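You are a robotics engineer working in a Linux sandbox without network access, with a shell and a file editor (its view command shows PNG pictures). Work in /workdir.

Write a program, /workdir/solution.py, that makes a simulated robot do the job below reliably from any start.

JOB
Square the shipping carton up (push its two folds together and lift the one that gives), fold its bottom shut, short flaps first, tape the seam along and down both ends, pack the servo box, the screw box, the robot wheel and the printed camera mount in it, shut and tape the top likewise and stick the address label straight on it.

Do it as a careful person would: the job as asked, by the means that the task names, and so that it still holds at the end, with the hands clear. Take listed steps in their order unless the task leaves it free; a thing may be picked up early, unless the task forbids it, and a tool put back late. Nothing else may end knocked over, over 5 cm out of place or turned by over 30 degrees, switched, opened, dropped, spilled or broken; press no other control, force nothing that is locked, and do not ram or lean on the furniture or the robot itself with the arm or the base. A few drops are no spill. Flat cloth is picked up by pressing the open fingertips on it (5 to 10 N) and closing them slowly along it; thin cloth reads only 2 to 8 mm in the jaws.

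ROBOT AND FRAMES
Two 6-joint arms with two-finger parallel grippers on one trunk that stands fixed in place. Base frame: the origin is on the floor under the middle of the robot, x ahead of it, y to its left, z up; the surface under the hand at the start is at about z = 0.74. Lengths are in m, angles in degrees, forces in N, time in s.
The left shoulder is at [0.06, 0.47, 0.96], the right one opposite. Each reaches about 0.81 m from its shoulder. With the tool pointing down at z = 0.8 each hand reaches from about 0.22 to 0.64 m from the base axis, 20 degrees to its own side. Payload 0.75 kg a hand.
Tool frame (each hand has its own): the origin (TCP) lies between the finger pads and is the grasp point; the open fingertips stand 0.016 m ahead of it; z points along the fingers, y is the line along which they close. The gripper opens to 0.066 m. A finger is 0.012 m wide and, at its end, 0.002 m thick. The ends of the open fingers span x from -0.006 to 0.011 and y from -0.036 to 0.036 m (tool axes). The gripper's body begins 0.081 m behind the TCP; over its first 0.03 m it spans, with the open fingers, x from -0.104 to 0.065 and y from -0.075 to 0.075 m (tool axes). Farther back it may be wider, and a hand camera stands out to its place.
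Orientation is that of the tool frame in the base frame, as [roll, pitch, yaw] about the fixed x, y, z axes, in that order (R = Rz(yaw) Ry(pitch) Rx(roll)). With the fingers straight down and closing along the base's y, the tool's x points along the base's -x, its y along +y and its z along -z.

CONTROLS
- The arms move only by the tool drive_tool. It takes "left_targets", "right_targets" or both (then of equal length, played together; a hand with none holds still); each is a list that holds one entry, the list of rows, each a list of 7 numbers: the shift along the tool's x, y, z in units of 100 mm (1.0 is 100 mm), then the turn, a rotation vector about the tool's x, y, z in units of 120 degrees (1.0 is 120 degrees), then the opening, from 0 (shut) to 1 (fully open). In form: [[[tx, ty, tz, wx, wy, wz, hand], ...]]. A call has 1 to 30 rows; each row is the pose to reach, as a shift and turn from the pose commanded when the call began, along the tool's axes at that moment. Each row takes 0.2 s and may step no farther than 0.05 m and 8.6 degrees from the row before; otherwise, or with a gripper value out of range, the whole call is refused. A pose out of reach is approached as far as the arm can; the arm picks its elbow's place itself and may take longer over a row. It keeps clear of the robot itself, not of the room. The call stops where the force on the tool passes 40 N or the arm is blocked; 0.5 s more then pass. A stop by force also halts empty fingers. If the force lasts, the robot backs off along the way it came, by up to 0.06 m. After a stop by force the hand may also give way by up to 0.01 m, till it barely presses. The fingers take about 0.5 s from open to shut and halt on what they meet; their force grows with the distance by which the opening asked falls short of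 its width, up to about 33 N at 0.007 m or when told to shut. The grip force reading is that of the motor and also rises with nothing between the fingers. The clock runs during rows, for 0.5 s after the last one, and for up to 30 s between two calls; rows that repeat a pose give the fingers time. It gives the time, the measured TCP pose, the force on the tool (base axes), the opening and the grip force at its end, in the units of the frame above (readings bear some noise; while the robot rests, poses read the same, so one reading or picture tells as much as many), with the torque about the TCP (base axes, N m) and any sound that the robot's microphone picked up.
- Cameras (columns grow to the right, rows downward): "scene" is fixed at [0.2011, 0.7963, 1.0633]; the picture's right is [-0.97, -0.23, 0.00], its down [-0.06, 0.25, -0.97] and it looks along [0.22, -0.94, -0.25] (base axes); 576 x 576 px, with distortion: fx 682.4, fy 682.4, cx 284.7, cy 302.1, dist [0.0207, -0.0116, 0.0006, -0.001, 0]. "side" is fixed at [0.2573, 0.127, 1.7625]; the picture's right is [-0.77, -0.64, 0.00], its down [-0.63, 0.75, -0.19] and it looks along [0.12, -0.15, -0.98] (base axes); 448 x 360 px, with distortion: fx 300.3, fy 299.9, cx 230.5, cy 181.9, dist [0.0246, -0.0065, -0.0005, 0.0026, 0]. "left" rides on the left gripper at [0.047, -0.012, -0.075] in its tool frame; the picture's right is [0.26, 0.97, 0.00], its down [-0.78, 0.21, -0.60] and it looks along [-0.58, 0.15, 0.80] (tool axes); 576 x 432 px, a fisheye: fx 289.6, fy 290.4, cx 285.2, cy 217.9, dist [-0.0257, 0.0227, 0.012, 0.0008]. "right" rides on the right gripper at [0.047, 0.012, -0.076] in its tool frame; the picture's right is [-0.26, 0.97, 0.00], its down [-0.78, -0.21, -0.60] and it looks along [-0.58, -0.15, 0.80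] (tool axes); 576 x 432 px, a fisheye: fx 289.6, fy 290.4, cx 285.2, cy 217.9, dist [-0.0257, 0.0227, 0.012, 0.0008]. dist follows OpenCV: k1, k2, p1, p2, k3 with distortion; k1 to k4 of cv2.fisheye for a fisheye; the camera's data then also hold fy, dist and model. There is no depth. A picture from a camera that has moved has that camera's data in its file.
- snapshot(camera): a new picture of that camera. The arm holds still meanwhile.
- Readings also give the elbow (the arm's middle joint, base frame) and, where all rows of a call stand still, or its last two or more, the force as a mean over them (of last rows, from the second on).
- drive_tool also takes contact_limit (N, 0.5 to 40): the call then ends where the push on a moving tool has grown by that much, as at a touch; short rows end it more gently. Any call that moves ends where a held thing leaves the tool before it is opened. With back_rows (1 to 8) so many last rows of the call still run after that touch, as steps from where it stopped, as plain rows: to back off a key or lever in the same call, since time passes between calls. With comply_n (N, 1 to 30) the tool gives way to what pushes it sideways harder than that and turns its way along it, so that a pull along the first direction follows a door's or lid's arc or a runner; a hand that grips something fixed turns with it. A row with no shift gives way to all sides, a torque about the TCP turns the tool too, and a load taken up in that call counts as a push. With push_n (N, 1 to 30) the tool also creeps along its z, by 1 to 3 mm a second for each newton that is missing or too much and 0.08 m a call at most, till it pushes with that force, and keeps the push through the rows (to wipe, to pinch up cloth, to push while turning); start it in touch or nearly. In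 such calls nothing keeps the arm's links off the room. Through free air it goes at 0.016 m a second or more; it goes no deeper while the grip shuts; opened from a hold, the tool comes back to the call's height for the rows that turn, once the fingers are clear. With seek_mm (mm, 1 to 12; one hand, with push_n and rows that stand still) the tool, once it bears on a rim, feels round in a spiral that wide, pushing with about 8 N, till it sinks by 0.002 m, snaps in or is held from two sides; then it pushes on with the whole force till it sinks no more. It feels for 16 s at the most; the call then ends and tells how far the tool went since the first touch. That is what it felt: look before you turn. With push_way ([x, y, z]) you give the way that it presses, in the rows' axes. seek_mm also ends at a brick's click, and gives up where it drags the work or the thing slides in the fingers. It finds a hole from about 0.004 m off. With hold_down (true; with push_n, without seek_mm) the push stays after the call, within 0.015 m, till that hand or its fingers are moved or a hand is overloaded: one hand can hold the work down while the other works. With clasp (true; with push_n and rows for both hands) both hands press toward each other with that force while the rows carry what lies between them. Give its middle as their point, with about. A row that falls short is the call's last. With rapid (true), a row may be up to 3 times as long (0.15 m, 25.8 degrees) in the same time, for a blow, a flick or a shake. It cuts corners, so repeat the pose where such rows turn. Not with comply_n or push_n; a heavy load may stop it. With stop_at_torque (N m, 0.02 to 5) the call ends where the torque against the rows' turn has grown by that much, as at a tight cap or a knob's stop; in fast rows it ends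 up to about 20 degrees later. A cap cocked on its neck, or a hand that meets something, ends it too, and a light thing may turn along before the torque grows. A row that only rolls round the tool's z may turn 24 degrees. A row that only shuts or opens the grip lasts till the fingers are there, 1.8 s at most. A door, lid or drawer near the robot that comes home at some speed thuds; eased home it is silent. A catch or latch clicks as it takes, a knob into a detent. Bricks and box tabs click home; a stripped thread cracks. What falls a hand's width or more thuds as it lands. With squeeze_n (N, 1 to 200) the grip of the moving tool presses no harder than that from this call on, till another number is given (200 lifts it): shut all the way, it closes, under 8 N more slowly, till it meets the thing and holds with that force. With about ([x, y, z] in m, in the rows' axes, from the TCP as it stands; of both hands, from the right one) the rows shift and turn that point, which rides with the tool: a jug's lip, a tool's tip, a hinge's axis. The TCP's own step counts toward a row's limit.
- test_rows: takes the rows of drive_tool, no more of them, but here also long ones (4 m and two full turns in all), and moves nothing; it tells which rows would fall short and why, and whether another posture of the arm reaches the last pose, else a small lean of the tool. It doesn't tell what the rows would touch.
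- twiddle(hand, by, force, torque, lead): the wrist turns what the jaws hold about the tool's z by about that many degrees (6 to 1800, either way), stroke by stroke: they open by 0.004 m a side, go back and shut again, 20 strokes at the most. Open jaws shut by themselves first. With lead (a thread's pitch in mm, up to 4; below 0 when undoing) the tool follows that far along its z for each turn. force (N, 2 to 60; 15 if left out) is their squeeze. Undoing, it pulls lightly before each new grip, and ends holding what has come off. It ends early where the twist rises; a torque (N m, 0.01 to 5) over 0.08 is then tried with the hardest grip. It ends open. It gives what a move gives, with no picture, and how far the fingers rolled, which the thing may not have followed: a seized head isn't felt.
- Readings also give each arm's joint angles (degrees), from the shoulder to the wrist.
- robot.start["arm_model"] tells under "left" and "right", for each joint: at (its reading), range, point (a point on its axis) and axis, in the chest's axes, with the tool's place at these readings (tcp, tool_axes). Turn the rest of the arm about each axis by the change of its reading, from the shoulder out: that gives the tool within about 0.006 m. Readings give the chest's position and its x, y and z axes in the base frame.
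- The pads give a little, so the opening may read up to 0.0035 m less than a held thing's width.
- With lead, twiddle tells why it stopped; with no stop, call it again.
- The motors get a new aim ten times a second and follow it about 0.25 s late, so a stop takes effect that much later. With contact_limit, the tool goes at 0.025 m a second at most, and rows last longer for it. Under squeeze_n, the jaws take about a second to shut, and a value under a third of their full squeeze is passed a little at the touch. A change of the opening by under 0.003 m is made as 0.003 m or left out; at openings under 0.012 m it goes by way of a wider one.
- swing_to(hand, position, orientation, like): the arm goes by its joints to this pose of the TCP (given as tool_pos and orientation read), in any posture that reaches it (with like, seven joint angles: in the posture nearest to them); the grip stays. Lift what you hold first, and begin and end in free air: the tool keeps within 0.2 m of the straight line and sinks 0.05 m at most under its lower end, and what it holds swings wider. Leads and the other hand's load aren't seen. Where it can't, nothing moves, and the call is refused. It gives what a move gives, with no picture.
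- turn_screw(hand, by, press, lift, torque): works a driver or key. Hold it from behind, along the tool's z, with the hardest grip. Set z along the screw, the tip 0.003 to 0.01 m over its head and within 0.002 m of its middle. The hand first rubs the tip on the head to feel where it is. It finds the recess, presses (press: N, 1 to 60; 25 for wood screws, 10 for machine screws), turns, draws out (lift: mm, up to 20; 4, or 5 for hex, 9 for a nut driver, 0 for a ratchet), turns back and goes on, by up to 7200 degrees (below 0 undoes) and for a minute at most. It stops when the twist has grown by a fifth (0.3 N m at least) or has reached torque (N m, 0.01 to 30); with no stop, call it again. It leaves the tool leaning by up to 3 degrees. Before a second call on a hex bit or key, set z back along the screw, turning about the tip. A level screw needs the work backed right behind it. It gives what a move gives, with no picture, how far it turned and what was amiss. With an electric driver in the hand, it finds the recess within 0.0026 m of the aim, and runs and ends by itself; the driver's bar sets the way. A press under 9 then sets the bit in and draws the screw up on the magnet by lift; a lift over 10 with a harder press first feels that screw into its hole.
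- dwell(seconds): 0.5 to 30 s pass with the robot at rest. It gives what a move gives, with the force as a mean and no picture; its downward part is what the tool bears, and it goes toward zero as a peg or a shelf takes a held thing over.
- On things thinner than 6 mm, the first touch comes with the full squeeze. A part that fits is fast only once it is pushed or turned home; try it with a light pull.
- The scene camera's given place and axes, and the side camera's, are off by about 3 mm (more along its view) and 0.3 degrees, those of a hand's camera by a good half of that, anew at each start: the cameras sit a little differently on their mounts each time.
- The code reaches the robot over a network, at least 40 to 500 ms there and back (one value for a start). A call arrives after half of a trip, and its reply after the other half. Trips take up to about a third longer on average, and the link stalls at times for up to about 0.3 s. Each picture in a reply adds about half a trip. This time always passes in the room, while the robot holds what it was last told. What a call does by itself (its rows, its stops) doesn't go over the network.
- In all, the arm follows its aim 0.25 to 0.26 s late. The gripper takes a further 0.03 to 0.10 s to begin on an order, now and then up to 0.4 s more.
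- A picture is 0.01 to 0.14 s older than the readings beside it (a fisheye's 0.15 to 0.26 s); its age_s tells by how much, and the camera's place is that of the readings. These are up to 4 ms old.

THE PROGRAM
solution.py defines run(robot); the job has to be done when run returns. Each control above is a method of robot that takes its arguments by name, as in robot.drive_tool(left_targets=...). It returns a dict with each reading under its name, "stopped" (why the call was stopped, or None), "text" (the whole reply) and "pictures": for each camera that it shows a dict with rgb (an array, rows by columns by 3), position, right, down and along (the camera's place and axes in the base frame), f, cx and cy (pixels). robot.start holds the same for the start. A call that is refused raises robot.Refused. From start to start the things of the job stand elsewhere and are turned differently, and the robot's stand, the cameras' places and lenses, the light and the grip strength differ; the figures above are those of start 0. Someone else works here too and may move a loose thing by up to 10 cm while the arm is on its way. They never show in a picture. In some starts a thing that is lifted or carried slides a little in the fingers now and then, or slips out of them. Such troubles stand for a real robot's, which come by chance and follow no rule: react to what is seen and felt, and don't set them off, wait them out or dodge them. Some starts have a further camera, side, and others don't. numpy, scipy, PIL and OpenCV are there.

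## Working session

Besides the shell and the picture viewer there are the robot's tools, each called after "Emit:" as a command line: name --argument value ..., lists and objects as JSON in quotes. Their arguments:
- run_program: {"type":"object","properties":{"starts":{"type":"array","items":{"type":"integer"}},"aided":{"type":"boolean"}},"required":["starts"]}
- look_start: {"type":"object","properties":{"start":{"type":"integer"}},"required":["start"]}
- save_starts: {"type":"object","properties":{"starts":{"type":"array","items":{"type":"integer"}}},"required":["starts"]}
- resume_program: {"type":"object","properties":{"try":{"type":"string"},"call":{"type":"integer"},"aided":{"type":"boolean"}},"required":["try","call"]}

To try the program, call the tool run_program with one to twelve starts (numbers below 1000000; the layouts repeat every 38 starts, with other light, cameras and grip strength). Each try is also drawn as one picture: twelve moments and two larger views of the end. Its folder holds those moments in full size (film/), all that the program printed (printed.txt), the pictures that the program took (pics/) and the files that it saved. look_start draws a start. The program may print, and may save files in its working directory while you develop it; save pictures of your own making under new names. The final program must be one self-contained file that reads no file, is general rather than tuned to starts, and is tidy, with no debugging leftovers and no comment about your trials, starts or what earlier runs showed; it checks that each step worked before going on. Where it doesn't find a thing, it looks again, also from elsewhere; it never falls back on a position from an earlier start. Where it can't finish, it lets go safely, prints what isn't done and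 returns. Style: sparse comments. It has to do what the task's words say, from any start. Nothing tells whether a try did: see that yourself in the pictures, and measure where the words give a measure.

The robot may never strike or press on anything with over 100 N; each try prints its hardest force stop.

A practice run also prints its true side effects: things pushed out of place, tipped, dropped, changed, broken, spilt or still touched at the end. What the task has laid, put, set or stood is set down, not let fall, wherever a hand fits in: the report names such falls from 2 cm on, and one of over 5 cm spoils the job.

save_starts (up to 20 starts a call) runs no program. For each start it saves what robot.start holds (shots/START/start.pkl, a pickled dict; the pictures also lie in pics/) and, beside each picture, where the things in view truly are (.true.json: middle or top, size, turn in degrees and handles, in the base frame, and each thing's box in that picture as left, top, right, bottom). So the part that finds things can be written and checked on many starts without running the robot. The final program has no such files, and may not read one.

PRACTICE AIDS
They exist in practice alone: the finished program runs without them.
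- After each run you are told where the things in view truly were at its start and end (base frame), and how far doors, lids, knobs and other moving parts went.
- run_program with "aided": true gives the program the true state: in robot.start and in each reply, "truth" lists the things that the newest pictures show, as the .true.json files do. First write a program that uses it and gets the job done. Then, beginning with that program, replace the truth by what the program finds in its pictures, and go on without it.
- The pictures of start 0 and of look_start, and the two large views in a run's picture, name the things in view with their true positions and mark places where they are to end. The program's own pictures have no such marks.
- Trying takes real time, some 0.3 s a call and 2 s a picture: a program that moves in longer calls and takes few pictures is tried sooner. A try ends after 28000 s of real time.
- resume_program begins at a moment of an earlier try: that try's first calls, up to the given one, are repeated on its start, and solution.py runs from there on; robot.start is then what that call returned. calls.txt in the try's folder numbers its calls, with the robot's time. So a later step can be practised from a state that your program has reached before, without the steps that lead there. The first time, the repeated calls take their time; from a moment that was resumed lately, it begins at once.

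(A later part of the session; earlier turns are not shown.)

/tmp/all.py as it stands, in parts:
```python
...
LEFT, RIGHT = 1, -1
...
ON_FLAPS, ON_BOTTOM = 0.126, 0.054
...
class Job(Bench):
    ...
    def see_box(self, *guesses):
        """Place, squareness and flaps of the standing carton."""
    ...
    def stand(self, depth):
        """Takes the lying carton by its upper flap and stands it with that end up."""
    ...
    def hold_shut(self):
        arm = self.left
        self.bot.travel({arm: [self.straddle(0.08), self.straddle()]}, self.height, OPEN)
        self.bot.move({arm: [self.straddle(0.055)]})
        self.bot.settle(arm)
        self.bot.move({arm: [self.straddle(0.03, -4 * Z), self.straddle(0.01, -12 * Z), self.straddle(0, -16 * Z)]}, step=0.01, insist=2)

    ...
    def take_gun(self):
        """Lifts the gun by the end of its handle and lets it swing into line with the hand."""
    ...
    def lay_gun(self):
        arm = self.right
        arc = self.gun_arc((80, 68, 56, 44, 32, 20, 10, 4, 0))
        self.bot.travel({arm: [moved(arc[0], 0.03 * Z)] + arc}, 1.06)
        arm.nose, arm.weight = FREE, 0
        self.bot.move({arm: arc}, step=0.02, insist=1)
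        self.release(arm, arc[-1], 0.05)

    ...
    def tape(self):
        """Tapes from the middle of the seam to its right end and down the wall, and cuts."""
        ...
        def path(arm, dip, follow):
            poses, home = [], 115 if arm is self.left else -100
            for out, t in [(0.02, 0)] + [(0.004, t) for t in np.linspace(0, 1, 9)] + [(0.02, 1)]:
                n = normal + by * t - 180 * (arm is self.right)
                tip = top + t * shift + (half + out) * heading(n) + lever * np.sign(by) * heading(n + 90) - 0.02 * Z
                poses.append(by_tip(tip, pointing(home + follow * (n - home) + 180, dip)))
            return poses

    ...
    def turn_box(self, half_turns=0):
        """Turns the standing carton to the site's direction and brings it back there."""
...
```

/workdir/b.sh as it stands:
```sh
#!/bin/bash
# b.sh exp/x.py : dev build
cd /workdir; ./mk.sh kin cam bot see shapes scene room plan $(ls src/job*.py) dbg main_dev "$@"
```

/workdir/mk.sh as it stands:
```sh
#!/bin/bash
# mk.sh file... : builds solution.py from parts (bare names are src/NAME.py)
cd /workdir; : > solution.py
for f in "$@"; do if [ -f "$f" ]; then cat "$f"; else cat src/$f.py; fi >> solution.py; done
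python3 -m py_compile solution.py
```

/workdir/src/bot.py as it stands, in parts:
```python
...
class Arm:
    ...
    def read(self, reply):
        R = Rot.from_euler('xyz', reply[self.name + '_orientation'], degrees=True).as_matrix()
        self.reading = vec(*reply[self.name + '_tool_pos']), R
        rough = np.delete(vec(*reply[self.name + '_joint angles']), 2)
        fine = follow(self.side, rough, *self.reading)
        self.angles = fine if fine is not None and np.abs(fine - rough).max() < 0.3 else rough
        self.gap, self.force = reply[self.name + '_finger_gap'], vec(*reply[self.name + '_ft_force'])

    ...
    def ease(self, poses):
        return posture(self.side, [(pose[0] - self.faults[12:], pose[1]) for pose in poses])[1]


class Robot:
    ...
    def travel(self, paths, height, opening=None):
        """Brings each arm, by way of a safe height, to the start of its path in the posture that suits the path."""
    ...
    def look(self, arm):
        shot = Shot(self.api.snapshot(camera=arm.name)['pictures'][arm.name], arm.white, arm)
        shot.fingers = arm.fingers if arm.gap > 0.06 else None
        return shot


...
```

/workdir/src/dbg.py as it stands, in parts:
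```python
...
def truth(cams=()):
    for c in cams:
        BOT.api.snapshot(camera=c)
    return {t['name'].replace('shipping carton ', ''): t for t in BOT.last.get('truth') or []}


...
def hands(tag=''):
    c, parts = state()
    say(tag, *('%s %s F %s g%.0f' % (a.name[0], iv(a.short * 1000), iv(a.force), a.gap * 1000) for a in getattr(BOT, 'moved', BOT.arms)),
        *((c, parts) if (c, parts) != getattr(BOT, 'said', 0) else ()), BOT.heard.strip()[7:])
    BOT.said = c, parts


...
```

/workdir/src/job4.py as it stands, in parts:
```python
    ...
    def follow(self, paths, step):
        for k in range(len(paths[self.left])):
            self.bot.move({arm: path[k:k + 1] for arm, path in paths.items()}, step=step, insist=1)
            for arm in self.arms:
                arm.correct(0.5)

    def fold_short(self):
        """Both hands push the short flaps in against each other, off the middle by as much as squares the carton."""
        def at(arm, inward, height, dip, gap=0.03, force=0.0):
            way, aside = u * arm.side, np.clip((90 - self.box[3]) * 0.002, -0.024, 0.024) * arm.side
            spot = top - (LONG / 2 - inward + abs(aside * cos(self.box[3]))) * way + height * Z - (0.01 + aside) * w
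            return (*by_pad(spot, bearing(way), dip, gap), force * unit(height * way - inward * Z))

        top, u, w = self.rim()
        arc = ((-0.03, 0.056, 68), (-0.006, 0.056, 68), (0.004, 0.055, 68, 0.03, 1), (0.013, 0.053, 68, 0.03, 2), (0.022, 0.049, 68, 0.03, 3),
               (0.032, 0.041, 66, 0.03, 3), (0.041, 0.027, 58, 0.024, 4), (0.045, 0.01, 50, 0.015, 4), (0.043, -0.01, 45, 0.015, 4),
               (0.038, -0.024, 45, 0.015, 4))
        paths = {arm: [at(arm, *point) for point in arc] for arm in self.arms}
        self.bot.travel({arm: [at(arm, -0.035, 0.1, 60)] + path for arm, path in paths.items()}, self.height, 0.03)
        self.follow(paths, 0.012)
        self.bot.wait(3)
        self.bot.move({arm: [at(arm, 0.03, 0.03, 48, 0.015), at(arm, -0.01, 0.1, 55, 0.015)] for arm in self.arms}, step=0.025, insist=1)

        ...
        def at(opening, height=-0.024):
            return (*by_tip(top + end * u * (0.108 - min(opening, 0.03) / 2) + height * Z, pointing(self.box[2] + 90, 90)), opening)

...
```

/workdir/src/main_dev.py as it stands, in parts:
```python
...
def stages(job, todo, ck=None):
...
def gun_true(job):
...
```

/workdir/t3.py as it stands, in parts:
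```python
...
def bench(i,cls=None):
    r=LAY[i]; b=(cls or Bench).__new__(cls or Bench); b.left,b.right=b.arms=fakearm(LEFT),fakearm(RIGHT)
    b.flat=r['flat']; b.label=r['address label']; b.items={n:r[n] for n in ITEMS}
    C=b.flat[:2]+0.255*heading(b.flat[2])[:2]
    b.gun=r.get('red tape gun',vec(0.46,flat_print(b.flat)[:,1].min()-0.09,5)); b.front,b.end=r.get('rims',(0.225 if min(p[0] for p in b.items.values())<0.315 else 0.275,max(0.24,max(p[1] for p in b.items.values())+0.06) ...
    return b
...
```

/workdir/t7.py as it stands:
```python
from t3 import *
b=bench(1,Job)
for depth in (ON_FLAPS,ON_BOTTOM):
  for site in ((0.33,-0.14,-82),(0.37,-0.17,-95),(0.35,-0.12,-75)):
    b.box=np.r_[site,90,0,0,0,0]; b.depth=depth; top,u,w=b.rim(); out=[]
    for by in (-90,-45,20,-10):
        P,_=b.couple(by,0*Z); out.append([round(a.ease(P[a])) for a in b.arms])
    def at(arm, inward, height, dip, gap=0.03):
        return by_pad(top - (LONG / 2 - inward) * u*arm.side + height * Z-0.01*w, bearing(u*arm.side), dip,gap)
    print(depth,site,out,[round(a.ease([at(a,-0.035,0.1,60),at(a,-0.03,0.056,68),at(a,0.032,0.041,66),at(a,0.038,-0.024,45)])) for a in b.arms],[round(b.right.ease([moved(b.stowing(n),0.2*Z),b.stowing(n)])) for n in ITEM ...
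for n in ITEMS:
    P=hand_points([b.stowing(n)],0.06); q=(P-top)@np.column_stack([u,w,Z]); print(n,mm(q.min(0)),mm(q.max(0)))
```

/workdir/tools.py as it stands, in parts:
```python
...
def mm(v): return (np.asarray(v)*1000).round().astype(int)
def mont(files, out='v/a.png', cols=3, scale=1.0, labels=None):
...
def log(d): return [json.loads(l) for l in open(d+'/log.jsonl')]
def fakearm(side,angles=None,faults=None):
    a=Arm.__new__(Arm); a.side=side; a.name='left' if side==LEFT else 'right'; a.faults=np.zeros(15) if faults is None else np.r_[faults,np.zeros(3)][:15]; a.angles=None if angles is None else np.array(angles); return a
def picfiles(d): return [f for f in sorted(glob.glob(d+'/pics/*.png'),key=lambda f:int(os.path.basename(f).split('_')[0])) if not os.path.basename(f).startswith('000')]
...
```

```bash
cd /workdir && sed -n 1,60p src/cam.py && cat src/scene.py | sed -n 45,93p && sed -n 140,165p src/kin.py && cat tools.py | head -70
python3 - <<'E'
import re
s=open('t7.py').read()
s=s.replace("b=bench(1,Job)","b=bench(1,Job)\nround=lambda x:int(max(x,-99))")
open('t7.py','w').write(s)
E
python3 t7.py
```

```text
# ----------------------------------------------------------------- cameras

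def ramp(x, low, high):
    return np.clip((x - low) / (high - low), 0, 1)


COLOURS = {
    'card': lambda a, b, v: (ramp(0.58 * a - 0.81 * b, 0.12, 0.24) * ramp(0.81 * a + 0.7 * b, 0.12, 0.06)
                             * ramp(a + 0.25 * b, -0.02, 0.04) * ramp(v, -2.3, -1.9)),
    'blue': lambda a, b, v: ramp(b - a, 0.25, 0.55) * ramp(b, 0.1, 0.25) * ramp(v, -1.6, -1.2),
    'green': lambda a, b, v: ramp(np.minimum(-a, -b), 0.12, 0.3) * ramp(v, -2.2, -1.8),
    'yellow': lambda a, b, v: ramp(-b, 0.5, 0.8) * ramp(a + 0.03 * b, 0.24, 0.17) * ramp(a, -0.1, 0.0) * ramp(v, -1.6, -1.2),
    'orange': lambda a, b, v: ramp(-b, 0.4, 0.6) * ramp(a, 0.26, 0.36) * ramp(v, -1.8, -1.3),
    'red': lambda a, b, v: ramp(a, 0.5, 0.7) * ramp(b + 0.2 * a, -0.14, -0.04) * ramp(v, -2.0, -1.5),
    'dark': lambda a, b, v: ramp(v, -0.55, -0.85) * ramp(np.hypot(a, b) + 0.08 * v, 0.16, 0.08),
    'slate': lambda a, b, v: ramp(v, -0.5, -0.8) * ramp(a, 0.1, 0.02) * ramp(b, -0.1, -0.02) * ramp(b - a, 0.75, 0.55),
    'pale': lambda a, b, v: ramp(v, -0.55, -0.3) * ramp(np.hypot(a, b), 0.22, 0.12),
}


class Shot:
    """A picture with its camera, its colours measured against the pale table top."""

    def __init__(self, pic, white=None, arm=None):
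        self.rgb, self.arm, self.fingers = np.asarray(pic['rgb']), arm, None
        self.eye = vec(*pic['position'])
        self.axes = Rot.from_matrix(np.column_stack([pic['right'], pic['down'], pic['along']])).as_matrix()
        self.f, self.c = vec(pic['f'], pic.get('fy', pic['f'])), vec(pic['cx'], pic['cy'])
        self.fisheye = pic.get('model') == 'fisheye'
        self.k = np.r_[np.ravel(pic.get('dist', ())), np.zeros(5)][:5]
        if arm:
            self.angles = arm.angles
            p, R = forward(arm.side, arm.angles)
            self.mount = R.T @ (self.eye - p), R.T @ self.axes
            self.place(arm.faults)
        self.log = np.log(cv2.GaussianBlur(self.rgb.astype(np.float32), (0, 0), 0.7) + 4)
        self.balance(white)
        self.maps = {}

    def place(self, faults):
        p, R = forward(self.arm.side, self.angles + faults[:6])
        self.eye, self.axes = p + R @ (self.mount[0] + faults[6:9]) + faults[12:], R @ spun(faults[9:12]) @ self.mount[1]
        return self

    def balance(self, white):
        px = self.project(grid((0.28, 0.66), (-0.7, 0.35), 0.008))
        log = self.at(self.log, px)[self.inside(px)]
        if len(log) < 500:
            log = self.log[::4, ::4].reshape(-1, 3)
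        tint = log[:, [0, 2]] - log[:, [1]]
        pale = (log[:, 2] >= np.percentile(log[:, 2], 75)) & (log.max(1) < 5.53)
        if white is not None:
            pale &= np.linalg.norm(tint - white, axis=1) < 0.1
        self.white = np.median(tint[pale], 0) if pale.sum() > 30 else vec(0.03, -0.07) if white is None else white
        self.a, self.b = (self.log[..., i] - self.log[..., 1] - w for i, w in zip((0, 2), self.white))
        level = np.median(log[pale, 1]) if pale.sum() > 30 else np.percentile(self.log[..., 1], 85)
        self.light = self.log[..., 1] + np.maximum(np.maximum(self.a, self.b), 0) - level

    fit = Fit(shots, lambda x: [lying(*x)], spot_flat(shots), PLACE)
    return fit.x if fit.share > 0.6 else None


def best_fit(shots, model, guesses, sigma, good=0.8):
    """The best of the fits from some first guesses, then from where these lead by colour; ends early at a good one."""
    best = None
    for k, guess in enumerate(list(guesses) * 2):
        if k >= len(guesses):
            guess = overlay(shots, lambda x: model(*x), guess, 1.5 * sigma[:4])
        fit = Fit(shots, lambda x: [model(*x)], guess, sigma, (30, 20, 14, 9, 6, 4, 3)[2 * (k >= len(guesses)):])
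        best = fit if best is None or fit.share > best.share else best
        if best.share > good:
            break
    return best


def find_item(shots, name, area=BENCH):
    place, score = spot_item(shots, name, area)
    if name == 'robot wheel' or score < 0.25:
        return place if score >= 0.25 else None
    fits = [Fit(shots, lambda x: [item(name, *x)], place + (0, 0, k), PLACE, (10, 6, 4, 3)) for k in (0, 45, 90, 135)]
    best = max(fits, key=lambda fit: fit.share)
    return best.x if best.share > 0.3 else None


def find_label(shots, area=((0.35, 0.75), (-0.3, 0.4))):
    """The label's middle and the way from its loose end to the feeder."""
    patches = (-1, 0, 0, 0.17, 0.17), (1, 0, 0, 0.115, 0.115), (-1, -0.026, 0, *LABEL), (0, -0.08, 0, 0.04, 0.2)
    (x, y, yaw), score = spot(shots, 'slate', LABEL_Z, patches, area, range(-70, 71, 7), 0.004)
    fit = Fit(shots, lambda x: [label(*x)], (x - 0.026 * cos(yaw), y - 0.026 * sin(yaw), yaw), PLACE, (10, 6, 4, 3))
    return fit.x if score > 0.25 and fit.share > 0.25 else None


def find_gun(shots, area=((0.3, 0.68), (-0.78, -0.2))):
    patches = (-1, -0.035, 0, 0.28, 0.11), (1, -0.09, -0.018, 0.12, 0.022), (1, 0.036, 0.01, 0.05, 0.05)
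    place, score = spot(shots, 'red', GUN_Z + 0.02, patches, area, range(-60, 61, 5), 0.004)
    fit = Fit(shots, lambda x: [handle(*x)], place, PLACE, (10, 6, 4, 3))
    return fit.x if score > 0.35 and fit.share > 0.3 else None


def find_rims(shots):
    """Where the table ends towards the robot and on the left."""
    def rim(points, axis):
        top = np.mean([np.where(s.inside(px := s.project(points)), 2 * s.at(s.colour('pale'), px) - 1, 0) for s in shots], 0)
        run = np.cumsum(np.percentile(top, 70, axis=1 - axis))
        return run.argmin() if axis == 0 else run.argmax()
    front = 0.15 + 0.005 * rim(grid((0.15, 0.4), (-0.55, 0.2), 0.005), 0)
    return front, 0.1 + 0.005 * rim(grid((front + 0.02, 0.55), (0.1, 0.6), 0.005), 1)
    return min((q + wrap(s - q) for s in inverse(side, p, R)), key=lambda s: np.abs(s - q).sum(), default=None)


def posture(side, poses):
    """The joint angles from which a path is followed best, and the least margin on it."""
    best = None, -np.inf
    for first in inverse(side, *poses[0][:2]):
        q, least = first, np.inf
        for pose in poses:
            q = follow(side, q, *pose[:2])
            if q is None:
                return None, -np.inf
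            wrist = pose[0] - HAND * pose[1][:, 2]
            least = min(least, margin(q), abs(q[4]) - 5, 600 * max(wrist[2] - 0.915, wrist[0] - 0.21))
        best = max(best, (first, least), key=lambda b: b[1])
    return best


def torques(side, q, forces):
    """Joint torques that carry the arm and give forces at points of the tool."""
    def work(q):
        points, R = links(side, q)
        return 6.9 * points[1, 2] + 8.8 * points[2, 2] + sum(
            force @ (points[3] + R @ point) for force, point in [(7.8 * Z, vec(-0.015, 0, -0.115))] + forces)
    now = work(q)
    return np.array([work(q + step) - now for step in np.eye(6) * 0.01]) / math.radians(0.01)
import cv2, numpy as np, json, pickle, glob, os, sys
open('/tmp/all.py','w').write(''.join(open(_f).read() for _f in ['/workdir/src/%s.py'%n for n in 'kin cam bot see shapes scene room plan'.split()]+sorted(glob.glob('/workdir/src/job*.py'))))
exec(compile(open('/tmp/all.py').read(),'/tmp/all.py','exec'))
np.set_printoptions(precision=4, suppress=True, linewidth=200)
def mm(v): return (np.asarray(v)*1000).round().astype(int)
def mont(files, out='v/a.png', cols=3, scale=1.0, labels=None):
    ims=[cv2.imread(f) if isinstance(f,str) else f for f in files]
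    ims=[cv2.resize(i,None,fx=scale,fy=scale,interpolation=cv2.INTER_CUBIC if scale>1 else cv2.INTER_AREA) if scale!=1 else i.copy() for i in ims]
    h=max(i.shape[0] for i in ims); w=max(i.shape[1] for i in ims)
    rows=(len(ims)+cols-1)//cols
    M=np.zeros((rows*h,cols*w,3),np.uint8)
    for k,i in enumerate(ims):
        if labels: cv2.putText(i,str(labels[k]),(4,16),cv2.FONT_HERSHEY_SIMPLEX,0.5,(0,255,255),1)
        M[(k//cols)*h:(k//cols)*h+i.shape[0],(k%cols)*w:(k%cols)*w+i.shape[1]]=i
    cv2.imwrite(out,M)
def loadpic(f):
    j=json.load(open(f[:-4]+'.json')); j['rgb']=cv2.imread(f)[...,::-1].copy(); return j
def runs(n):
    return sorted(glob.glob('/workdir/runs/%03d_*'%n),key=lambda d:int(''.join(c for c in d.split('start')[-1] if c.isdigit())))
def last(): return max(int(os.path.basename(d).split('_')[0]) for d in glob.glob('/workdir/runs/*'))
def log(d): return [json.loads(l) for l in open(d+'/log.jsonl')]
def fakearm(side,angles=None,faults=None):
    a=Arm.__new__(Arm); a.side=side; a.name='left' if side==LEFT else 'right'; a.faults=np.zeros(15) if faults is None else np.r_[faults,np.zeros(3)][:15]; a.angles=None if angles is None else np.array(angles); return a
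def picfiles(d): return [f for f in sorted(glob.glob(d+'/pics/*.png'),key=lambda f:int(os.path.basename(f).split('_')[0])) if not os.path.basename(f).startswith('000')]
def shots(d,arms=None,sel=None):
    """(shot, log entry) of each picture of a run"""
    L=[j for j in log(d) if j['pic']]; F=picfiles(d); F=F[len(F)-len(L):]; out=[]; white={}
    for k,(f,j) in enumerate(zip(F,L)):
        if sel is not None and k not in sel and k-len(L) not in sel: continue
        n=j['pic'][0]; a=None
        if n in ('left','right'):
            a=arms[n] if arms else fakearm(LEFT if n=='left' else RIGHT,faults=j[n]['faults']); a.angles=np.array(j[n]['angles'])
        s=Shot(loadpic(f),j.get('white',{}).get(n) and np.array(j['white'][n]),a); s.file=f; out.append((s,j))
    return out
def things(js):
    T={}
    for j in js:
        for t in j['truth'] or []: T[t['name'].replace('shipping carton ','')]=t
    return T
def pics(d,cams=('',),out='v/a.png',cols=4,scale=0.7,sel=None,crop=None):
    f=[x for x in picfiles(d) if any(c in os.path.basename(x) for c in cams)]
    if sel is not None: f=f[sel] if isinstance(sel,slice) else [f[i] for i in sel]
    ims=[cv2.imread(x) for x in f]
    if crop: ims=[i[crop[1]:crop[3],crop[0]:crop[2]] for i in ims]
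    mont(ims,out,cols,scale,[os.path.basename(x)[:-4] for x in f]); print(d,len(f))
def ik(side,p,R): return [(q.round(0),round(margin(q))) for q in inverse(side,p,R)]
0.126 (0.33, -0.14, -82) [[18, 25], [19, 39], [14, 47], [22, 23]] [19, 37] [25, 25, 37, 31]
0.126 (0.37, -0.17, -95) [[18, 25], [21, 40], [19, 46], [32, 40]] [-99, 33] [30, 27, 39, 31]
0.126 (0.35, -0.12, -75) [[17, 30], [20, 30], [13, 43], [20, 31]] [15, 46] [20, 29, 38, 26]
0.054 (0.33, -0.14, -82) [[21, 20], [14, 33], [16, 36], [14, 18]] [13, 34] [25, 25, 37, 31]
0.054 (0.37, -0.17, -95) [[13, 20], [12, 34], [21, 35], [24, 34]] [13, 30] [30, 27, 39, 31]
0.054 (0.35, -0.12, -75) [[19, 25], [17, 25], [15, 37], [12, 26]] [7, 45] [20, 29, 38, 26]
servo box [-100  -60  -95] [52 66 73]
screw box [-98 -69 -94] [55 57 73]
robot wheel [-54 -69 -95] [99 57 73]
camera mount [-60 -55 -93] [92 71 73]
```

```bash
cd /workdir && python3 - <<'E'
s=open('src/job4.py').read()
old=s[s.index("        arc = ((-0.03, 0.056, 68)"):s.index("        self.follow(paths, 0.012)")]
new='''        arc = ((-0.035, 0.1, 60), (-0.03, 0.056, 68), (-0.006, 0.056, 68), (0.004, 0.055, 68, 0.03, 1), (0.013, 0.053, 68, 0.03, 2),
               (0.022, 0.049, 68, 0.03, 3), (0.032, 0.041, 66, 0.03, 3), (0.041, 0.027, 58, 0.024, 4), (0.045, 0.01, 50, 0.015, 4),
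               (0.043, -0.01, 45, 0.015, 4), (0.038, -0.024, 45, 0.015, 4))
        paths = {arm: max(([at(arm, inward, height, min(dip, steep), *more) for inward, height, dip, *more in arc] for steep in (68, 62, 56, 50)),
                          key=lambda path: min(arm.ease(path), 8)) for arm in self.arms}
        self.bot.travel(paths, self.height, 0.03)
        paths = {arm: path[1:] for arm, path in paths.items()}
'''
s=s.replace(old,new)
open('src/job4.py','w').write(s)
E
cat > exp/stand_in.py <<'E'


def see_gun(self):
    for arm in self.arms: self.bot.look(arm)
    truth(['scene'])
    self.held = gun_true(self)[0][:4]
    hands('see_gun')
Job.see_gun = see_gun


def loud(on):
    BOT.loud = on


def shut(job):
    job.see_box(np.r_[job.box[:4], 90, 90, 90, 90], np.r_[job.box[:4], 80, 90, 80, 90])


def taped(job):
    job.tape(); truth(['scene']); job.lay_gun(); loud(False); shut(job)


def todo(job, first, last):
    steps = [('survey', job.survey), ('square', job.square_up), ('stood', lambda: job.stand(ON_FLAPS))]
    for e in 'bt':
        steps += [(e + 'folded', job.fold), (e + 'gun', lambda: (job.hold_shut(), job.take_gun())), (e + 'taped', lambda: taped(job)),
                  (e + 'turned', lambda: job.turn_box(1)), (e + 'gun2', lambda: (job.hold_shut(), job.take_gun())), (e + 'taped2', lambda: taped(job))]
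        if e == 'b':
            steps += [('tipped', job.tip_over), ('upright', lambda: job.stand(ON_BOTTOM)), ('packed', job.pack)]
    names = [n for n, _ in steps]
    return steps[names.index(first):names.index(last) + 1]
E
cat > exp/r3.py <<'E'


def run(robot):
    job = Job(robot)
    steps = todo(job, 'btaped', 'packed')
    steps[0] = ('btaped', lambda: (loud(True), taped(job)))
    stages(job, steps, ck=('058_start1', 'gun'))
E
./b.sh exp/stand_in.py exp/r3.py; ls runs | tail -5
```

```text
057_start2
058_start1
058_start2
058_start5
059_start5
```

Emit:
resume_program --try "058_start1" --call 142 --aided true

```text
start 1: the program ran to its end; ended at 693 s after 275 calls; force stops 6, the hardest at 56 N; side effects: order servo was dropped, not set down; servo box was let fall 7 cm into its place; screw box was let fall 2 cm into its place; robot wheel was let fall 4 cm into its place; printed camera mount was let fall 4 cm into its place; picture: runs/060_start1/film.png
truly, at the start (base frame, m): shipping carton middle [0.392, -0.043, 0.742], turned -77.0 degrees; servo box middle [0.318, 0.176, 0.754], turned -115.0 degrees; shipping carton inside top [0.349, -0.053, 0.818], turned -77.0 degrees; screw box middle [0.414, 0.184, 0.756], turned -37.0 degrees; robot wheel middle [0.418, 0.288, 0.751], turned 68.0 degrees; printed camera mount middle [0.33, 0.297, 0.757], turned 37.0 degrees; address label middle [0.592, 0.253, 0.815], turned -87.0 degrees; shipping carton left bottom flap middle [0.303, -0.032, 0.748], turned to 0.0 degrees (shut 90.0, open 0.0); shipping carton front bottom flap middle [0.305, -0.062, 0.742], turned to 0.0 degrees (shut 90.0, open 0.0); shipping carton left wall middle [0.385, -0.013, 0.748],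 turned to 2.0 degrees (shut 90.0, open 0.0); shipping carton back bottom flap middle [0.339, -0.208, 0.751], turned to 0.0 degrees (shut 90.0, open 0.0); shipping carton back wall middle [0.425, -0.189, 0.751], turned to 178.0 degrees (shut 90.0, open 0.0); shipping carton right bottom flap middle [0.349, -0.237, 0.744], turned to -0.0 degrees (shut 90.0, open 0.0); shipping carton left top flap middle [0.468, 0.005, 0.748], turned to 0.0 degrees (shut 90.0, open 0.0); shipping carton front top flap middle [0.479, -0.023, 0.742], turned to 0.0 degrees (shut 90.0, open 0.0); shipping carton back top flap middle [0.512, -0.169, 0.751], turned to 0.0 degrees (shut 90.0, open 0.0)
truly, at the end (base frame, m): shipping carton middle [0.227, -0.15, 0.792], turned 93.0 degrees; servo box middle [0.328, -0.095, 0.761], turned 9.0 degrees; shipping carton inside top [0.304, -0.146, 0.748], turned 93.0 degrees; screw box middle [0.259, -0.1, 0.775], turned 47.0 degrees; robot wheel middle [0.337, -0.171, 0.758], turned -96.0 degrees; printed camera mount middle [0.364, -0.139, 0.778], turned 93.0 degrees; address label middle [0.592, 0.253, 0.815], turned -87.0 degrees; shipping carton right top flap middle [0.299, -0.037, 0.877], turned to 1.3 degrees (shut 90.0, open 0.0); shipping carton left top flap middle [0.309, -0.249, 0.877], turned to 0.1 degrees (shut 90.0, open 0.0); shipping carton front top flap middle [0.248, -0.149, 0.875], turned to 33.2 degrees (shut 90.0, open 0.0); shipping carton back top flap middle [0.381, -0.136, 0.881], turned to -1.3 degrees (shut 90.0, open 0.0); shipping carton right wall middle [0.299, -0.036, 0.792], turned to 87.4 degrees (shut 90.0, open 0.0); shipping carton left wall middle [0.309, -0.25, 0.792], turned to 87.4 degrees (shut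 90.0, open 0.0); shipping carton back wall middle [0.38, -0.136, 0.792], turned to 92.6 degrees (shut 90.0, open 0.0); shipping carton right bottom flap middle [0.302, -0.074, 0.745], turned to 89.9 degrees (shut 90.0, open 0.0); shipping carton left bottom flap middle [0.306, -0.211, 0.745], turned to 89.9 degrees (shut 90.0, open 0.0)
truly, parts that move: shipping carton left bottom flap turns from 90 (shut) to 0 (open) degrees: 0 at the start, 0 to 153 on the way, 89.9 at the end; shipping carton front bottom flap turns from 90 (shut) to 0 (open) degrees: 0 at the start, -1.1 to 90.3 on the way, 90.2 at the end; shipping carton left wall turns from 90 (shut) to 0 (open) degrees: 2 at the start, 2 to 135 on the way, 87.4 at the end; shipping carton back bottom flap turns from 90 (shut) to 0 (open) degrees: 0 at the start, -10.4 to 90.3 on the way, 90.1 at the end; shipping carton back wall turns from 90 (shut) to 0 (open) degrees: 178 at the start, 45 to 178 on the way, 92.6 at the end; shipping carton right bottom flap turns from 90 (shut) to 0 (open) degrees: -0 at the start, -0 to 155.3 on the way, 89.9 at the end; shipping carton left top flap turns from 90 (shut) to 0 (open) degrees: 0 at the start, 0 to 0.2 on the way, 0.1 at the end; shipping carton front top flap turns from 90 (shut) to 0 (open) degrees: 0 at the start, -3.4 to 65.8 on the way, 33.2 at the end
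```

```bash
cd /workdir && cat runs/060_start1/say.txt | cut -c1-190
```

```text
246 #146 see_gun held -9,-5,5 -5,0 ro 14,24,77 phi 52/3 r 0,3,5 F 8,3,3 g22 (295,-99,866 -99) bbf=88 fbf=89 lbf=90 lw=87 rbf=90 
248 #147  held -9,-4,5 -6,1 ro -13,10,32 phi 57/1 l -1,0,-2 F 0,0,10 g65 r -4,7,3 F -7,-8,-6 g22 (296,-99,867 -99) bbf=89 fbf=89 lbf=90 lw=88 rbf=90 
249 #148  held -9,-5,5 -6,2 ro -15,11,33 phi 57/1 r -5,5,1 F -8,-9,-9 g22 (298,-98,868 -99) bbf=89 btf=3 fbf=90 lbf=90 lw=87 rbf=90 
250 #149  held -9,-5,5 -6,3 ro -15,10,33 phi 58/1 r -4,4,1 F 10,-4,3 g22 (298,-97,868 -99) bbf=89 btf=3 fbf=90 lbf=90 lw=87 rbf=90 
250 #152 see_gun held -9,-4,5 -7,3 ro -14,12,33 phi 58/1 r -4,4,1 F 10,-4,3 g22 
252 #153  held -9,-4,5 -7,3 ro -22,12,30 phi 55/1 l -6,-3,-2 F -1,6,9 g65 r -3,6,-2 F 8,-6,5 g22 (300,-96,869 -99) bbf=89 btf=4 fbf=90 lbf=90 lw=87 rbf=90 
252 #154  held -9,-5,4 -7,3 ro -25,6,25 phi 55/-0 r -3,3,2 F 1,-11,2 g22 (301,-95,869 -99) bbf=89 btf=5 fbf=90 lbf=90 lw=87 rbf=90 
253 #155  held -9,-4,5 -8,3 ro -24,9,26 phi 55/1 r -1,2,1 F 4,-11,-4 g22 
254 #156  held -9,-4,5 -9,5 ro -25,-1,13 phi 57/1 l -7,-5,-2 F 0,5,11 g66 r 6,-5,-1 F 6,-6,3 g23 (301,-95,869 -99) bbf=90 btf=5 fbf=90 lbf=90 lw=88 rbf=90 rip
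256 #157  held -8,-3,4 -12,-2 ro -25,-2,12 phi 51/5 l -2,-2,-1 F -2,3,9 g66 r 14,-20,-9 F 2,2,3 g22 (296,-97,866 -99) bbf=90 btf=2 fbf=90 lbf=90 lw=88 rbf=90 
257 #158  held -8,-3,4 -13,-2 ro -11,2,13 phi 50/5 l -2,-2,-1 F -1,3,9 g66 r 12,-21,-9 F 8,4,5 g22 rip
258 #159  held -8,-3,4 -12,-2 ro 8,3,13 phi 50/5 l -2,-2,-1 F -2,3,10 g66 r 11,-20,-8 F 7,2,6 g22 rip
259 #160  held -7,-4,4 -12,-2 ro 29,5,13 phi 50/5 l -2,-2,-1 F -2,4,9 g66 r 10,-19,-7 F 7,4,5 g22 rip
260 #161  held -8,-4,4 -12,-4 ro 45,10,13 phi 46/5 l -2,-2,-1 F -2,3,9 g66 r 6,-17,-6 F 6,2,6 g22 rip
262 #162  held -8,-5,3 -11,-5 ro 65,11,12 phi 37/5 l -2,-2,-1 F -1,3,10 g66 r 4,-14,-5 F 4,1,2 g23 rip
264 #163  held -9,-5,2 -10,-6 ro 79,13,11 phi 24/3 l -2,-2,-1 F -1,2,9 g66 r -2,-13,-5 F 1,0,5 g23 (296,-98,866 -99) bbf=90 btf=2 fbf=90 lbf=90 lw=88 rbf=90 
266 #164  held -9,-6,2 -11,-6 ro 94,19,12 phi 12/3 l -2,-2,-1 F -1,2,10 g66 r -3,-9,-5 F 1,1,6 g23 
267 #165  held -11,-6,2 -10,1 ro 97,14,19 phi 3/-0 l -2,-2,-1 F -1,5,9 g66 r -1,-7,1 F 1,-1,-2 g22 (296,-97,866 -99) bbf=90 fbf=90 lbf=90 lw=88 rbf=90 
268 #166  held -11,-6,2 -10,1 ro 108,12,15 phi 2/-0 l -2,-2,-1 F -2,6,9 g66 r -1,-6,2 F -4,4,-2 g22 
269 #167  held -12,-6,2 -10,1 ro 107,10,8 phi 0/1 l -2,-2,-1 F -3,6,9 g66 r -1,-7,0 F -4,1,3 g22 rip
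270 #168  held -12,-5,1 -10,-1 ro 97,11,10 phi -2/1 l -2,-2,-1 F -2,6,9 g66 r -1,-9,-2 F 0,-2,4 g22 
271 #169  held -11,-6,1 -9,-3 ro 91,11,9 phi -5/1 l -2,-2,-1 F -1,6,10 g66 r -3,-9,-3 F 0,-3,3 g22 
272 #170  held -12,-5,0 -10,-7 ro 90,12,12 phi -9/2 l -2,-2,-1 F -1,5,9 g66 r -2,-9,-5 F -4,3,10 g23 
273 #171  held -12,-6,0 -9,-8 ro 90,10,10 phi -11/2 l -2,-2,-1 F -1,5,10 g66 r -2,-10,-8 F -4,1,12 g26 
274 #172  held -13,-6,1 -10,-10 ro 90,11,10 phi -13/2 l -2,-2,-1 F -2,6,9 g66 r -2,-10,-8 F -4,2,12 g28 (296,-97,866 -99) bbf=90 fbf=90 lbf=90 lw=87 rbf=90 
276 #173  held -14,-6,4 -10,7 ro 130,11,-70 phi 8/-0 l -2,-2,-1 F -1,5,10 g66 r -2,-4,1 F 0,2,-8 g23 (296,-97,866 -99) bbf=90 btf=2 fbf=90 lbf=90 lw=87 rbf=90 
278 #174  held -12,-5,6 -9,7 ro 148,13,-51 phi 56/2 l -2,-2,-1 F -1,5,9 g66 r -1,-1,4 F 2,1,-8 g23 
279 #175  held -12,-5,5 -9,6 ro 144,11,-46 phi 55/2 r -1,-2,-1 F 3,0,-9 g23 
280 #176  held -12,-4,5 -10,7 ro 151,12,-50 phi 56/3 r 2,1,2 F 8,0,-3 g23 
281 #177  held -12,-5,6 -9,6 ro 127,10,-50 phi 57/2 l -2,-2,-1 F 0,4,10 g66 r 3,2,2 F -6,0,-6 g23 
282 #178  held -12,-4,5 -10,6 ro 120,11,-49 phi 57/3 l -2,-2,-1 F 0,5,10 g66 r 3,0,0 F -6,-1,-6 g23 snap
283 #179  held -11,-4,6 -10,7 ro 182,10,-37 phi 58/2 l -2,-2,-1 F 0,5,10 g66 r 2,1,1 F 1,1,-9 g23 
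285 #180  held -12,-5,6 -9,7 ro 183,11,-37 phi 59/2 l -2,-1,3 F 2,-1,-5 g66 (296,-98,866 -99) bbf=90 fbf=90 lbf=90 lw=87 rbf=90 
285 #180 tape (296,-98,866 -99) bbf=90 fbf=90 lbf=90 lw=87 rbf=90
292 #183   r 2,-1,0 F 0,0,5 g22 
293 #184   r 2,-1,0 F -1,0,8 g22 
294 #185   r 2,0,1 F 0,0,4 g50 
296 #186   r 1,0,-1 F 0,0,-6 g50 
296 #186 lay_gun (296,-98,866 -99) bbf=90 fbf=90 lbf=90 lw=87 rbf=90
299 #189 fit 371,-117,-100,88,88,90,89,102 share 0.78 (296,-98,866 -99) bbf=90 fbf=90 lbf=90 lw=87 rbf=90
299 #189 MARK btaped
314 #195 fit 376,-128,-178,85,96,87,83,97 share 0.83 (379,-47,866 -179) bbf=90 fbf=90 lbf=90 lw=87 rbf=90
329 #201 fit 363,-131,-257,87,91,82,89,96 share 0.79 (441,-112,866 103) bbf=90 fbf=90 lbf=90 lw=87 rbf=90
329 #201 MARK bturned
335 #204 hold_shut (442,-114,866 103) bbf=90 fbf=90 lbf=90 rbf=90
351 #215 take_gun (442,-114,866 103) bbf=90 fbf=90 lbf=90 rbf=90
351 #215 MARK bgun2
354 #219 see_gun held -9,-6,5 -6,0 ro 10,30,80 phi 52/4 r -3,-1,3 F 12,1,4 g22 (442,-114,866 103) bbf=90 fbf=90 lbf=90 rbf=90 
358 #225 see_gun held -9,-5,5 -8,3 ro -12,8,34 phi 58/1 r -2,5,-1 F 13,-3,2 g22 (443,-114,867 103) bbf=90 fbf=90 lbf=90 rbf=90 
392 #252 tape (443,-114,866 103) bbf=90 fbf=90 lbf=90 lw=88 rbf=90
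404 #258 lay_gun (443,-114,866 103) bbf=90 fbf=90 lbf=90 lw=88 rbf=90
407 #261 fit 366,-133,-77,88,88,88,88,89 share 0.73 (443,-114,866 103) bbf=90 fbf=90 lbf=90 lw=88 rbf=90
407 #261 MARK btaped2
432 #277 fit 472,-117,-77,92 share 0.88 (472,-112,742 104) bbf=90 lbf=90 lw=88
432 #277 MARK tipped
452 #288 fit 371,-138,-82,92,3,0,2,2 share 0.81 (296,-149,792 99) lbf=90 lw=88 rbf=90
452 #288 stand (296,-149,792 99) lbf=90 lw=88 rbf=90
452 #288 MARK upright
503 #314 STOP stopped in row 2 (right hand): the force on the tool passed its limit at 45 N (the reading
513 #320 fit 367,-139,-83,93,4,-1,-3,3 share 0.88 (296,-149,792 99) lbf=90 lw=88 rbf=90
558 #343 STOP stopped in row 1 (right hand): the force on the tool passed its limit at 45 N (the reading
560 #344 STOP stopped in row 4 (right hand): the force on the tool passed its limit at 56 N (the reading
567 #350 fit 355,-141,-83,93,14,-1,-2,3 share 0.80 (281,-150,792 97) ftf=12 lbf=90 lw=87 rbf=90
621 #377 STOP stopped in row 2 (right hand): the force on the tool passed its limit at 42 N (the reading
628 #383 fit 301,-146,-88,91,13,1,0,3 share 0.79 (227,-150,792 93) ftf=33 lbf=90 lw=88 rbf=90
681 #409 STOP stopped in row 1 (right hand): the force on the tool passed its limit at 40 N (the reading
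682 #410 STOP stopped in row 4 (right hand): the force on the tool passed its limit at 44 N (the reading
692 #416 fit 301,-146,-88,93,33,0,-2,3 share 0.77 (227,-150,792 93) ftf=33 lbf=90 lw=87 rbf=90
692 #417 MARK packed
```

View /workdir/runs/060_start1/film.png

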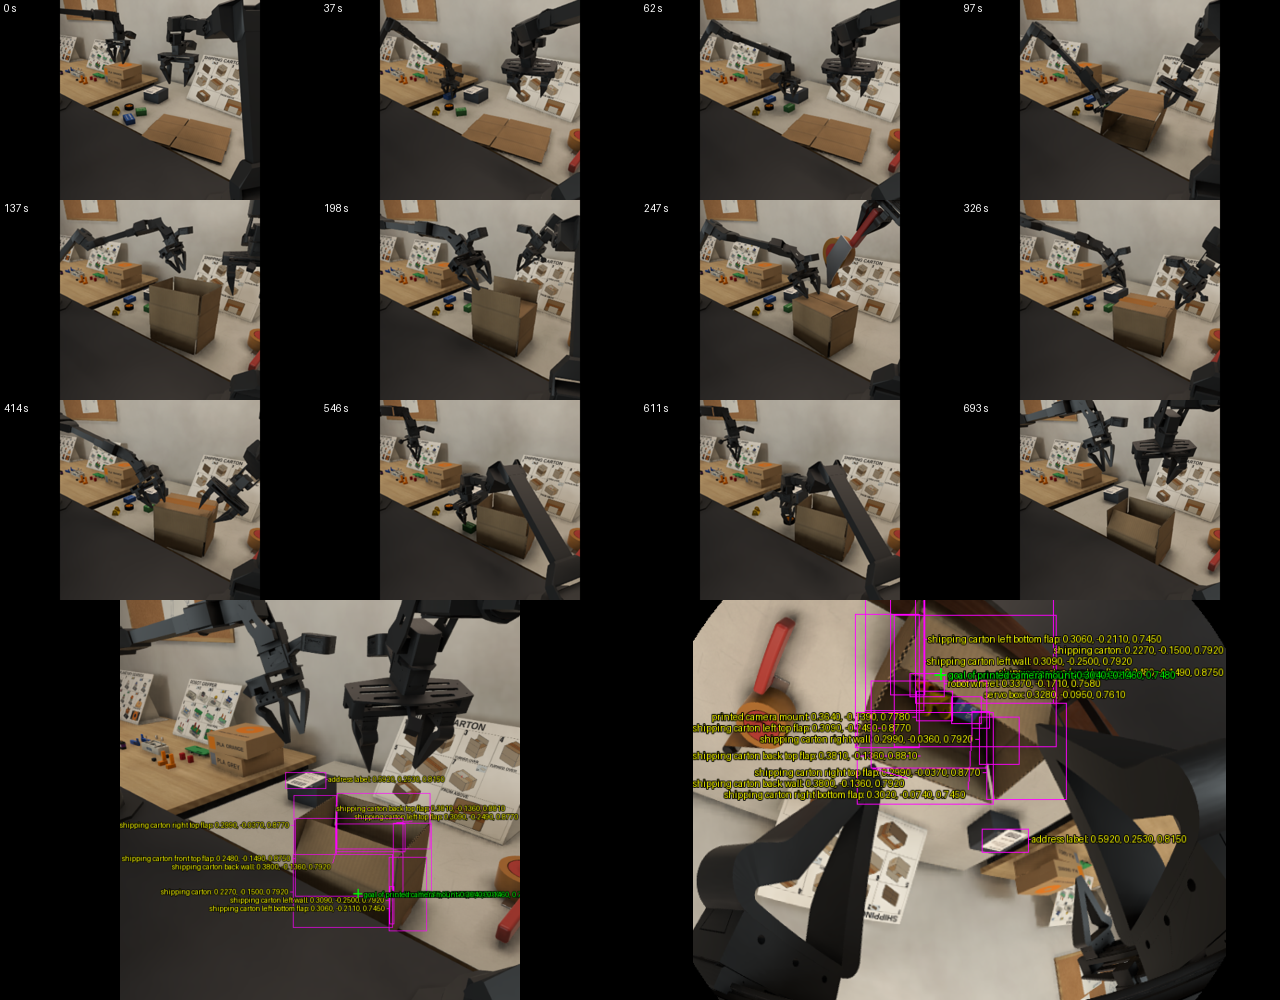

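```bash
cd /workdir; python3 - <<'E'
from tools import *
d='runs/060_start1'; L=log(d)
for j in L:
    if 310<=j['n']<=317 or 340<=j['n']<=346:
        a=fakearm(RIGHT,j['right']['angles'],j['right']['faults']); p,R=a.pose
        print(j['n'],mm(p),R[:,2].round(2),R[:,0].round(2),mm(j['right']['short']),np.round(j['right']['force']),round(j['right']['gap']*1000),j['stopped'] and 'STOP')
E
```

```text
3:- Flat carton: front wall (0.21x0.101) on table, yaw -63..-123 (start 37: -5), x .35-.52,y -.25..0. box 0.21x0.15x0.10, flaps .075
4:  carton x axis u: left fold at u=-0.105, right fold at u=+0.255; top layer: left wall(short)+back wall; bottom flaps face robot.
5:- tape gun 0.307x0.125x0.058 lies on side right of carton; label .076x.114 on feeder (.12x.118x.075), leaflet behind.
6-- src/kin.py (FK/IK ok), src/bot.py (Arms: move/swing/look), src/cam.py (View), src/dbg.py (truth, show); ./mk.sh parts -> solution.py; exp/*.py experiments
7-- drive_tool returns no pictures; snapshot ~1s real. Arm sags 6-17mm under command, friction band ~+-5mm.
8-- Gripper (ALOHA2): D405 bracket at tool -x (to -0.104, z -0.125..-0.085, y+-0.021); fisheye at +x. q7=0,tool horizontal => bracket up.
9:- Leaflet: label on top, on one long flap at its outer edge (overlaps tape), long side along seam, centred. Tape goes ~half way down end walls.
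10-- Gun frame (truth centre, a=yaw dir to nose, b=left): handle a -0.153..-0.028, b=-0.018 (22 wide); roll (0.036,0.010) R .0525; roller (0.141,-0.050) R~.012;
11:  blade on +b side just behind roller; tape wraps roller from -b side round nose to blade => laid tape trails to +b side.
12-- truth in replies is live (for things in newest pictures). Card 3mm, pivots on inner faces. Push on outer corners of folds (x-vertical open fingers 58/65deg) 15N: no opening, plank tilts.
13-- Arm stiffness ~0.4-0.5 N/mm sideways; "blocked" stop when lag >~45mm -> cmd reset to measured (BOTH hands? see text).
14-- SQUARING WORKS (run 007): both closed, tool y in vertical plane (x=-w); left elev 55 tip resting on table (tip edge at pivot height), right elev 80 tip on table (overhang), squeeze ~15N (45mm each overdrive), then lift right on arc.
--
--
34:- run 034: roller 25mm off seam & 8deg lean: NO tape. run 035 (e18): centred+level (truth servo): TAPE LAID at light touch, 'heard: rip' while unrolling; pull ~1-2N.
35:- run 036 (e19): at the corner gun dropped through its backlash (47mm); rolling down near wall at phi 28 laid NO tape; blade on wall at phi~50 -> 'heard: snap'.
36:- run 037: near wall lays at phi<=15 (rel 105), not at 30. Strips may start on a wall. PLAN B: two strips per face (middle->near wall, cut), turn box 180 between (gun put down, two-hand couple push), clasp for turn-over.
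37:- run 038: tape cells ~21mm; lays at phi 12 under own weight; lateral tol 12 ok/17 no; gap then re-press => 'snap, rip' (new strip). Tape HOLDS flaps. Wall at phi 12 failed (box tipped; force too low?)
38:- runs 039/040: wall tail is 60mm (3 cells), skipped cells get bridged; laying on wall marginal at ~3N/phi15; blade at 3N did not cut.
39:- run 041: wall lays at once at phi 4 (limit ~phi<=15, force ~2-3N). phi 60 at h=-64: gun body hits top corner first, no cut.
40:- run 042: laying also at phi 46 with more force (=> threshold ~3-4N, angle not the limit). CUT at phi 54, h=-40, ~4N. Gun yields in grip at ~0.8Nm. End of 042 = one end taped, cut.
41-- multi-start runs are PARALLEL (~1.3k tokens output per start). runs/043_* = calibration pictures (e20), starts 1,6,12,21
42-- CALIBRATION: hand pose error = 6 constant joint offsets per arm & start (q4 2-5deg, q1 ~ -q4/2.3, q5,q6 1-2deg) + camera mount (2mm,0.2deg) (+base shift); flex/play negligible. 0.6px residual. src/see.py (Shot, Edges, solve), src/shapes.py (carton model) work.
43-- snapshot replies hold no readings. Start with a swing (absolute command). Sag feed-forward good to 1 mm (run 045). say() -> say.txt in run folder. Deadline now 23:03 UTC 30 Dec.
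310 [324  42 803] [-0. -0. -1.] [-0.01 -1.    0.  ] [ 1 -2 -2] [ 2.  2. -6.] 45 None
311 [397 -96 970] [-0.13  0.13 -0.98] [ 0.98  0.16 -0.11] [1 0 1] [10. 10.  1.] 45 None
312 [412 -91 836] [-0.08  0.17 -0.98] [ 0.99  0.16 -0.05] [-14  -5 -25] [ 0. -2. 24.] 45 None
313 [412 -91 833] [-0.08  0.18 -0.98] [ 0.99  0.16 -0.05] [-13  -5 -22] [ 5. -1. 40.] 45 None
314 [414 -90 838] [-0.06  0.19 -0.98] [ 0.99  0.15 -0.03] [-16  -6 -67] [-3. -2.  7.] 45 STOP
315 [415 -89 840] [-0.06  0.19 -0.98] [ 0.99  0.15 -0.03] [-1  0 -2] [-3. -4.  4.] 57 None
316 [397 -95 976] [-0.12  0.14 -0.98] [ 0.98  0.16 -0.1 ] [ 1 -1 -5] [ 2.  2. -4.] 57 None
317 [397 -95 978] [-0.12  0.14 -0.98] [ 0.98  0.16 -0.09] [ 1 -1 -7] [ 2.  1. -4.] 66 None
340 [329  39 800] [ 0.   -0.01 -1.  ] [-0.01 -1.    0.01] [-4  1  1] [ 3.  4. -7.] 40 None
341 [ 327 -109  971] [ 0.09  0.14 -0.99] [-0.99 -0.1  -0.1 ] [0 0 0] [ 6.  6. -1.] 40 None
342 [ 339 -105  836] [ 0.12  0.2  -0.97] [-0.99 -0.1  -0.14] [-12  -4 -25] [ 1. -3. 27.] 40 None
343 [ 342 -105  840] [ 0.13  0.19 -0.97] [-0.98 -0.09 -0.15] [-14  -4 -29] [-1. -3.  9.] 40 STOP
344 [ 359 -100  829] [ 0.18  0.24 -0.96] [-0.98 -0.08 -0.2 ] [-32  -9 -58] [ 0. -2. 11.] 40 STOP
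345 [ 356 -100  840] [ 0.17  0.24 -0.95] [-0.98 -0.07 -0.2 ] [  3   0 -11] [6. 4. 2.] 50 None
346 [ 324 -107  988] [ 0.09  0.16 -0.98] [-0.99 -0.11 -0.11] [  3  -2 -17] [ 1.  1. -4.] 50 None
```

```bash
cd /workdir && python3 - <<'E'
from tools import *
d='runs/060_start1'; F=picfiles(d); print([os.path.basename(f)[:-4] for f in F][:40])
L=[j for j in log(d) if j['pic']]; F=F[len(F)-len(L):]
mont([F[3],F[4],F[5],F[6]],'v/a.png',2,1.0)
E
```

```text
['176_left', '177_right', '178_scene', '182_left', '183_right', '184_scene', '215_scene', '222_left', '223_right', '229_left', '230_right', '236_left', '237_right', '242_right', '254_left', '255_right', '256_scene', '260_left', '261_right', '262_scene', '291_scene', '298_left', '299_right', '315_left', '316_right', '327_left', '328_right', '331_left', '345_right', '361_left', '362_right', '363_right', '366_left', '378_right', '393_left', '394_right', '395_right', '399_left', '412_right', '428_left']
```

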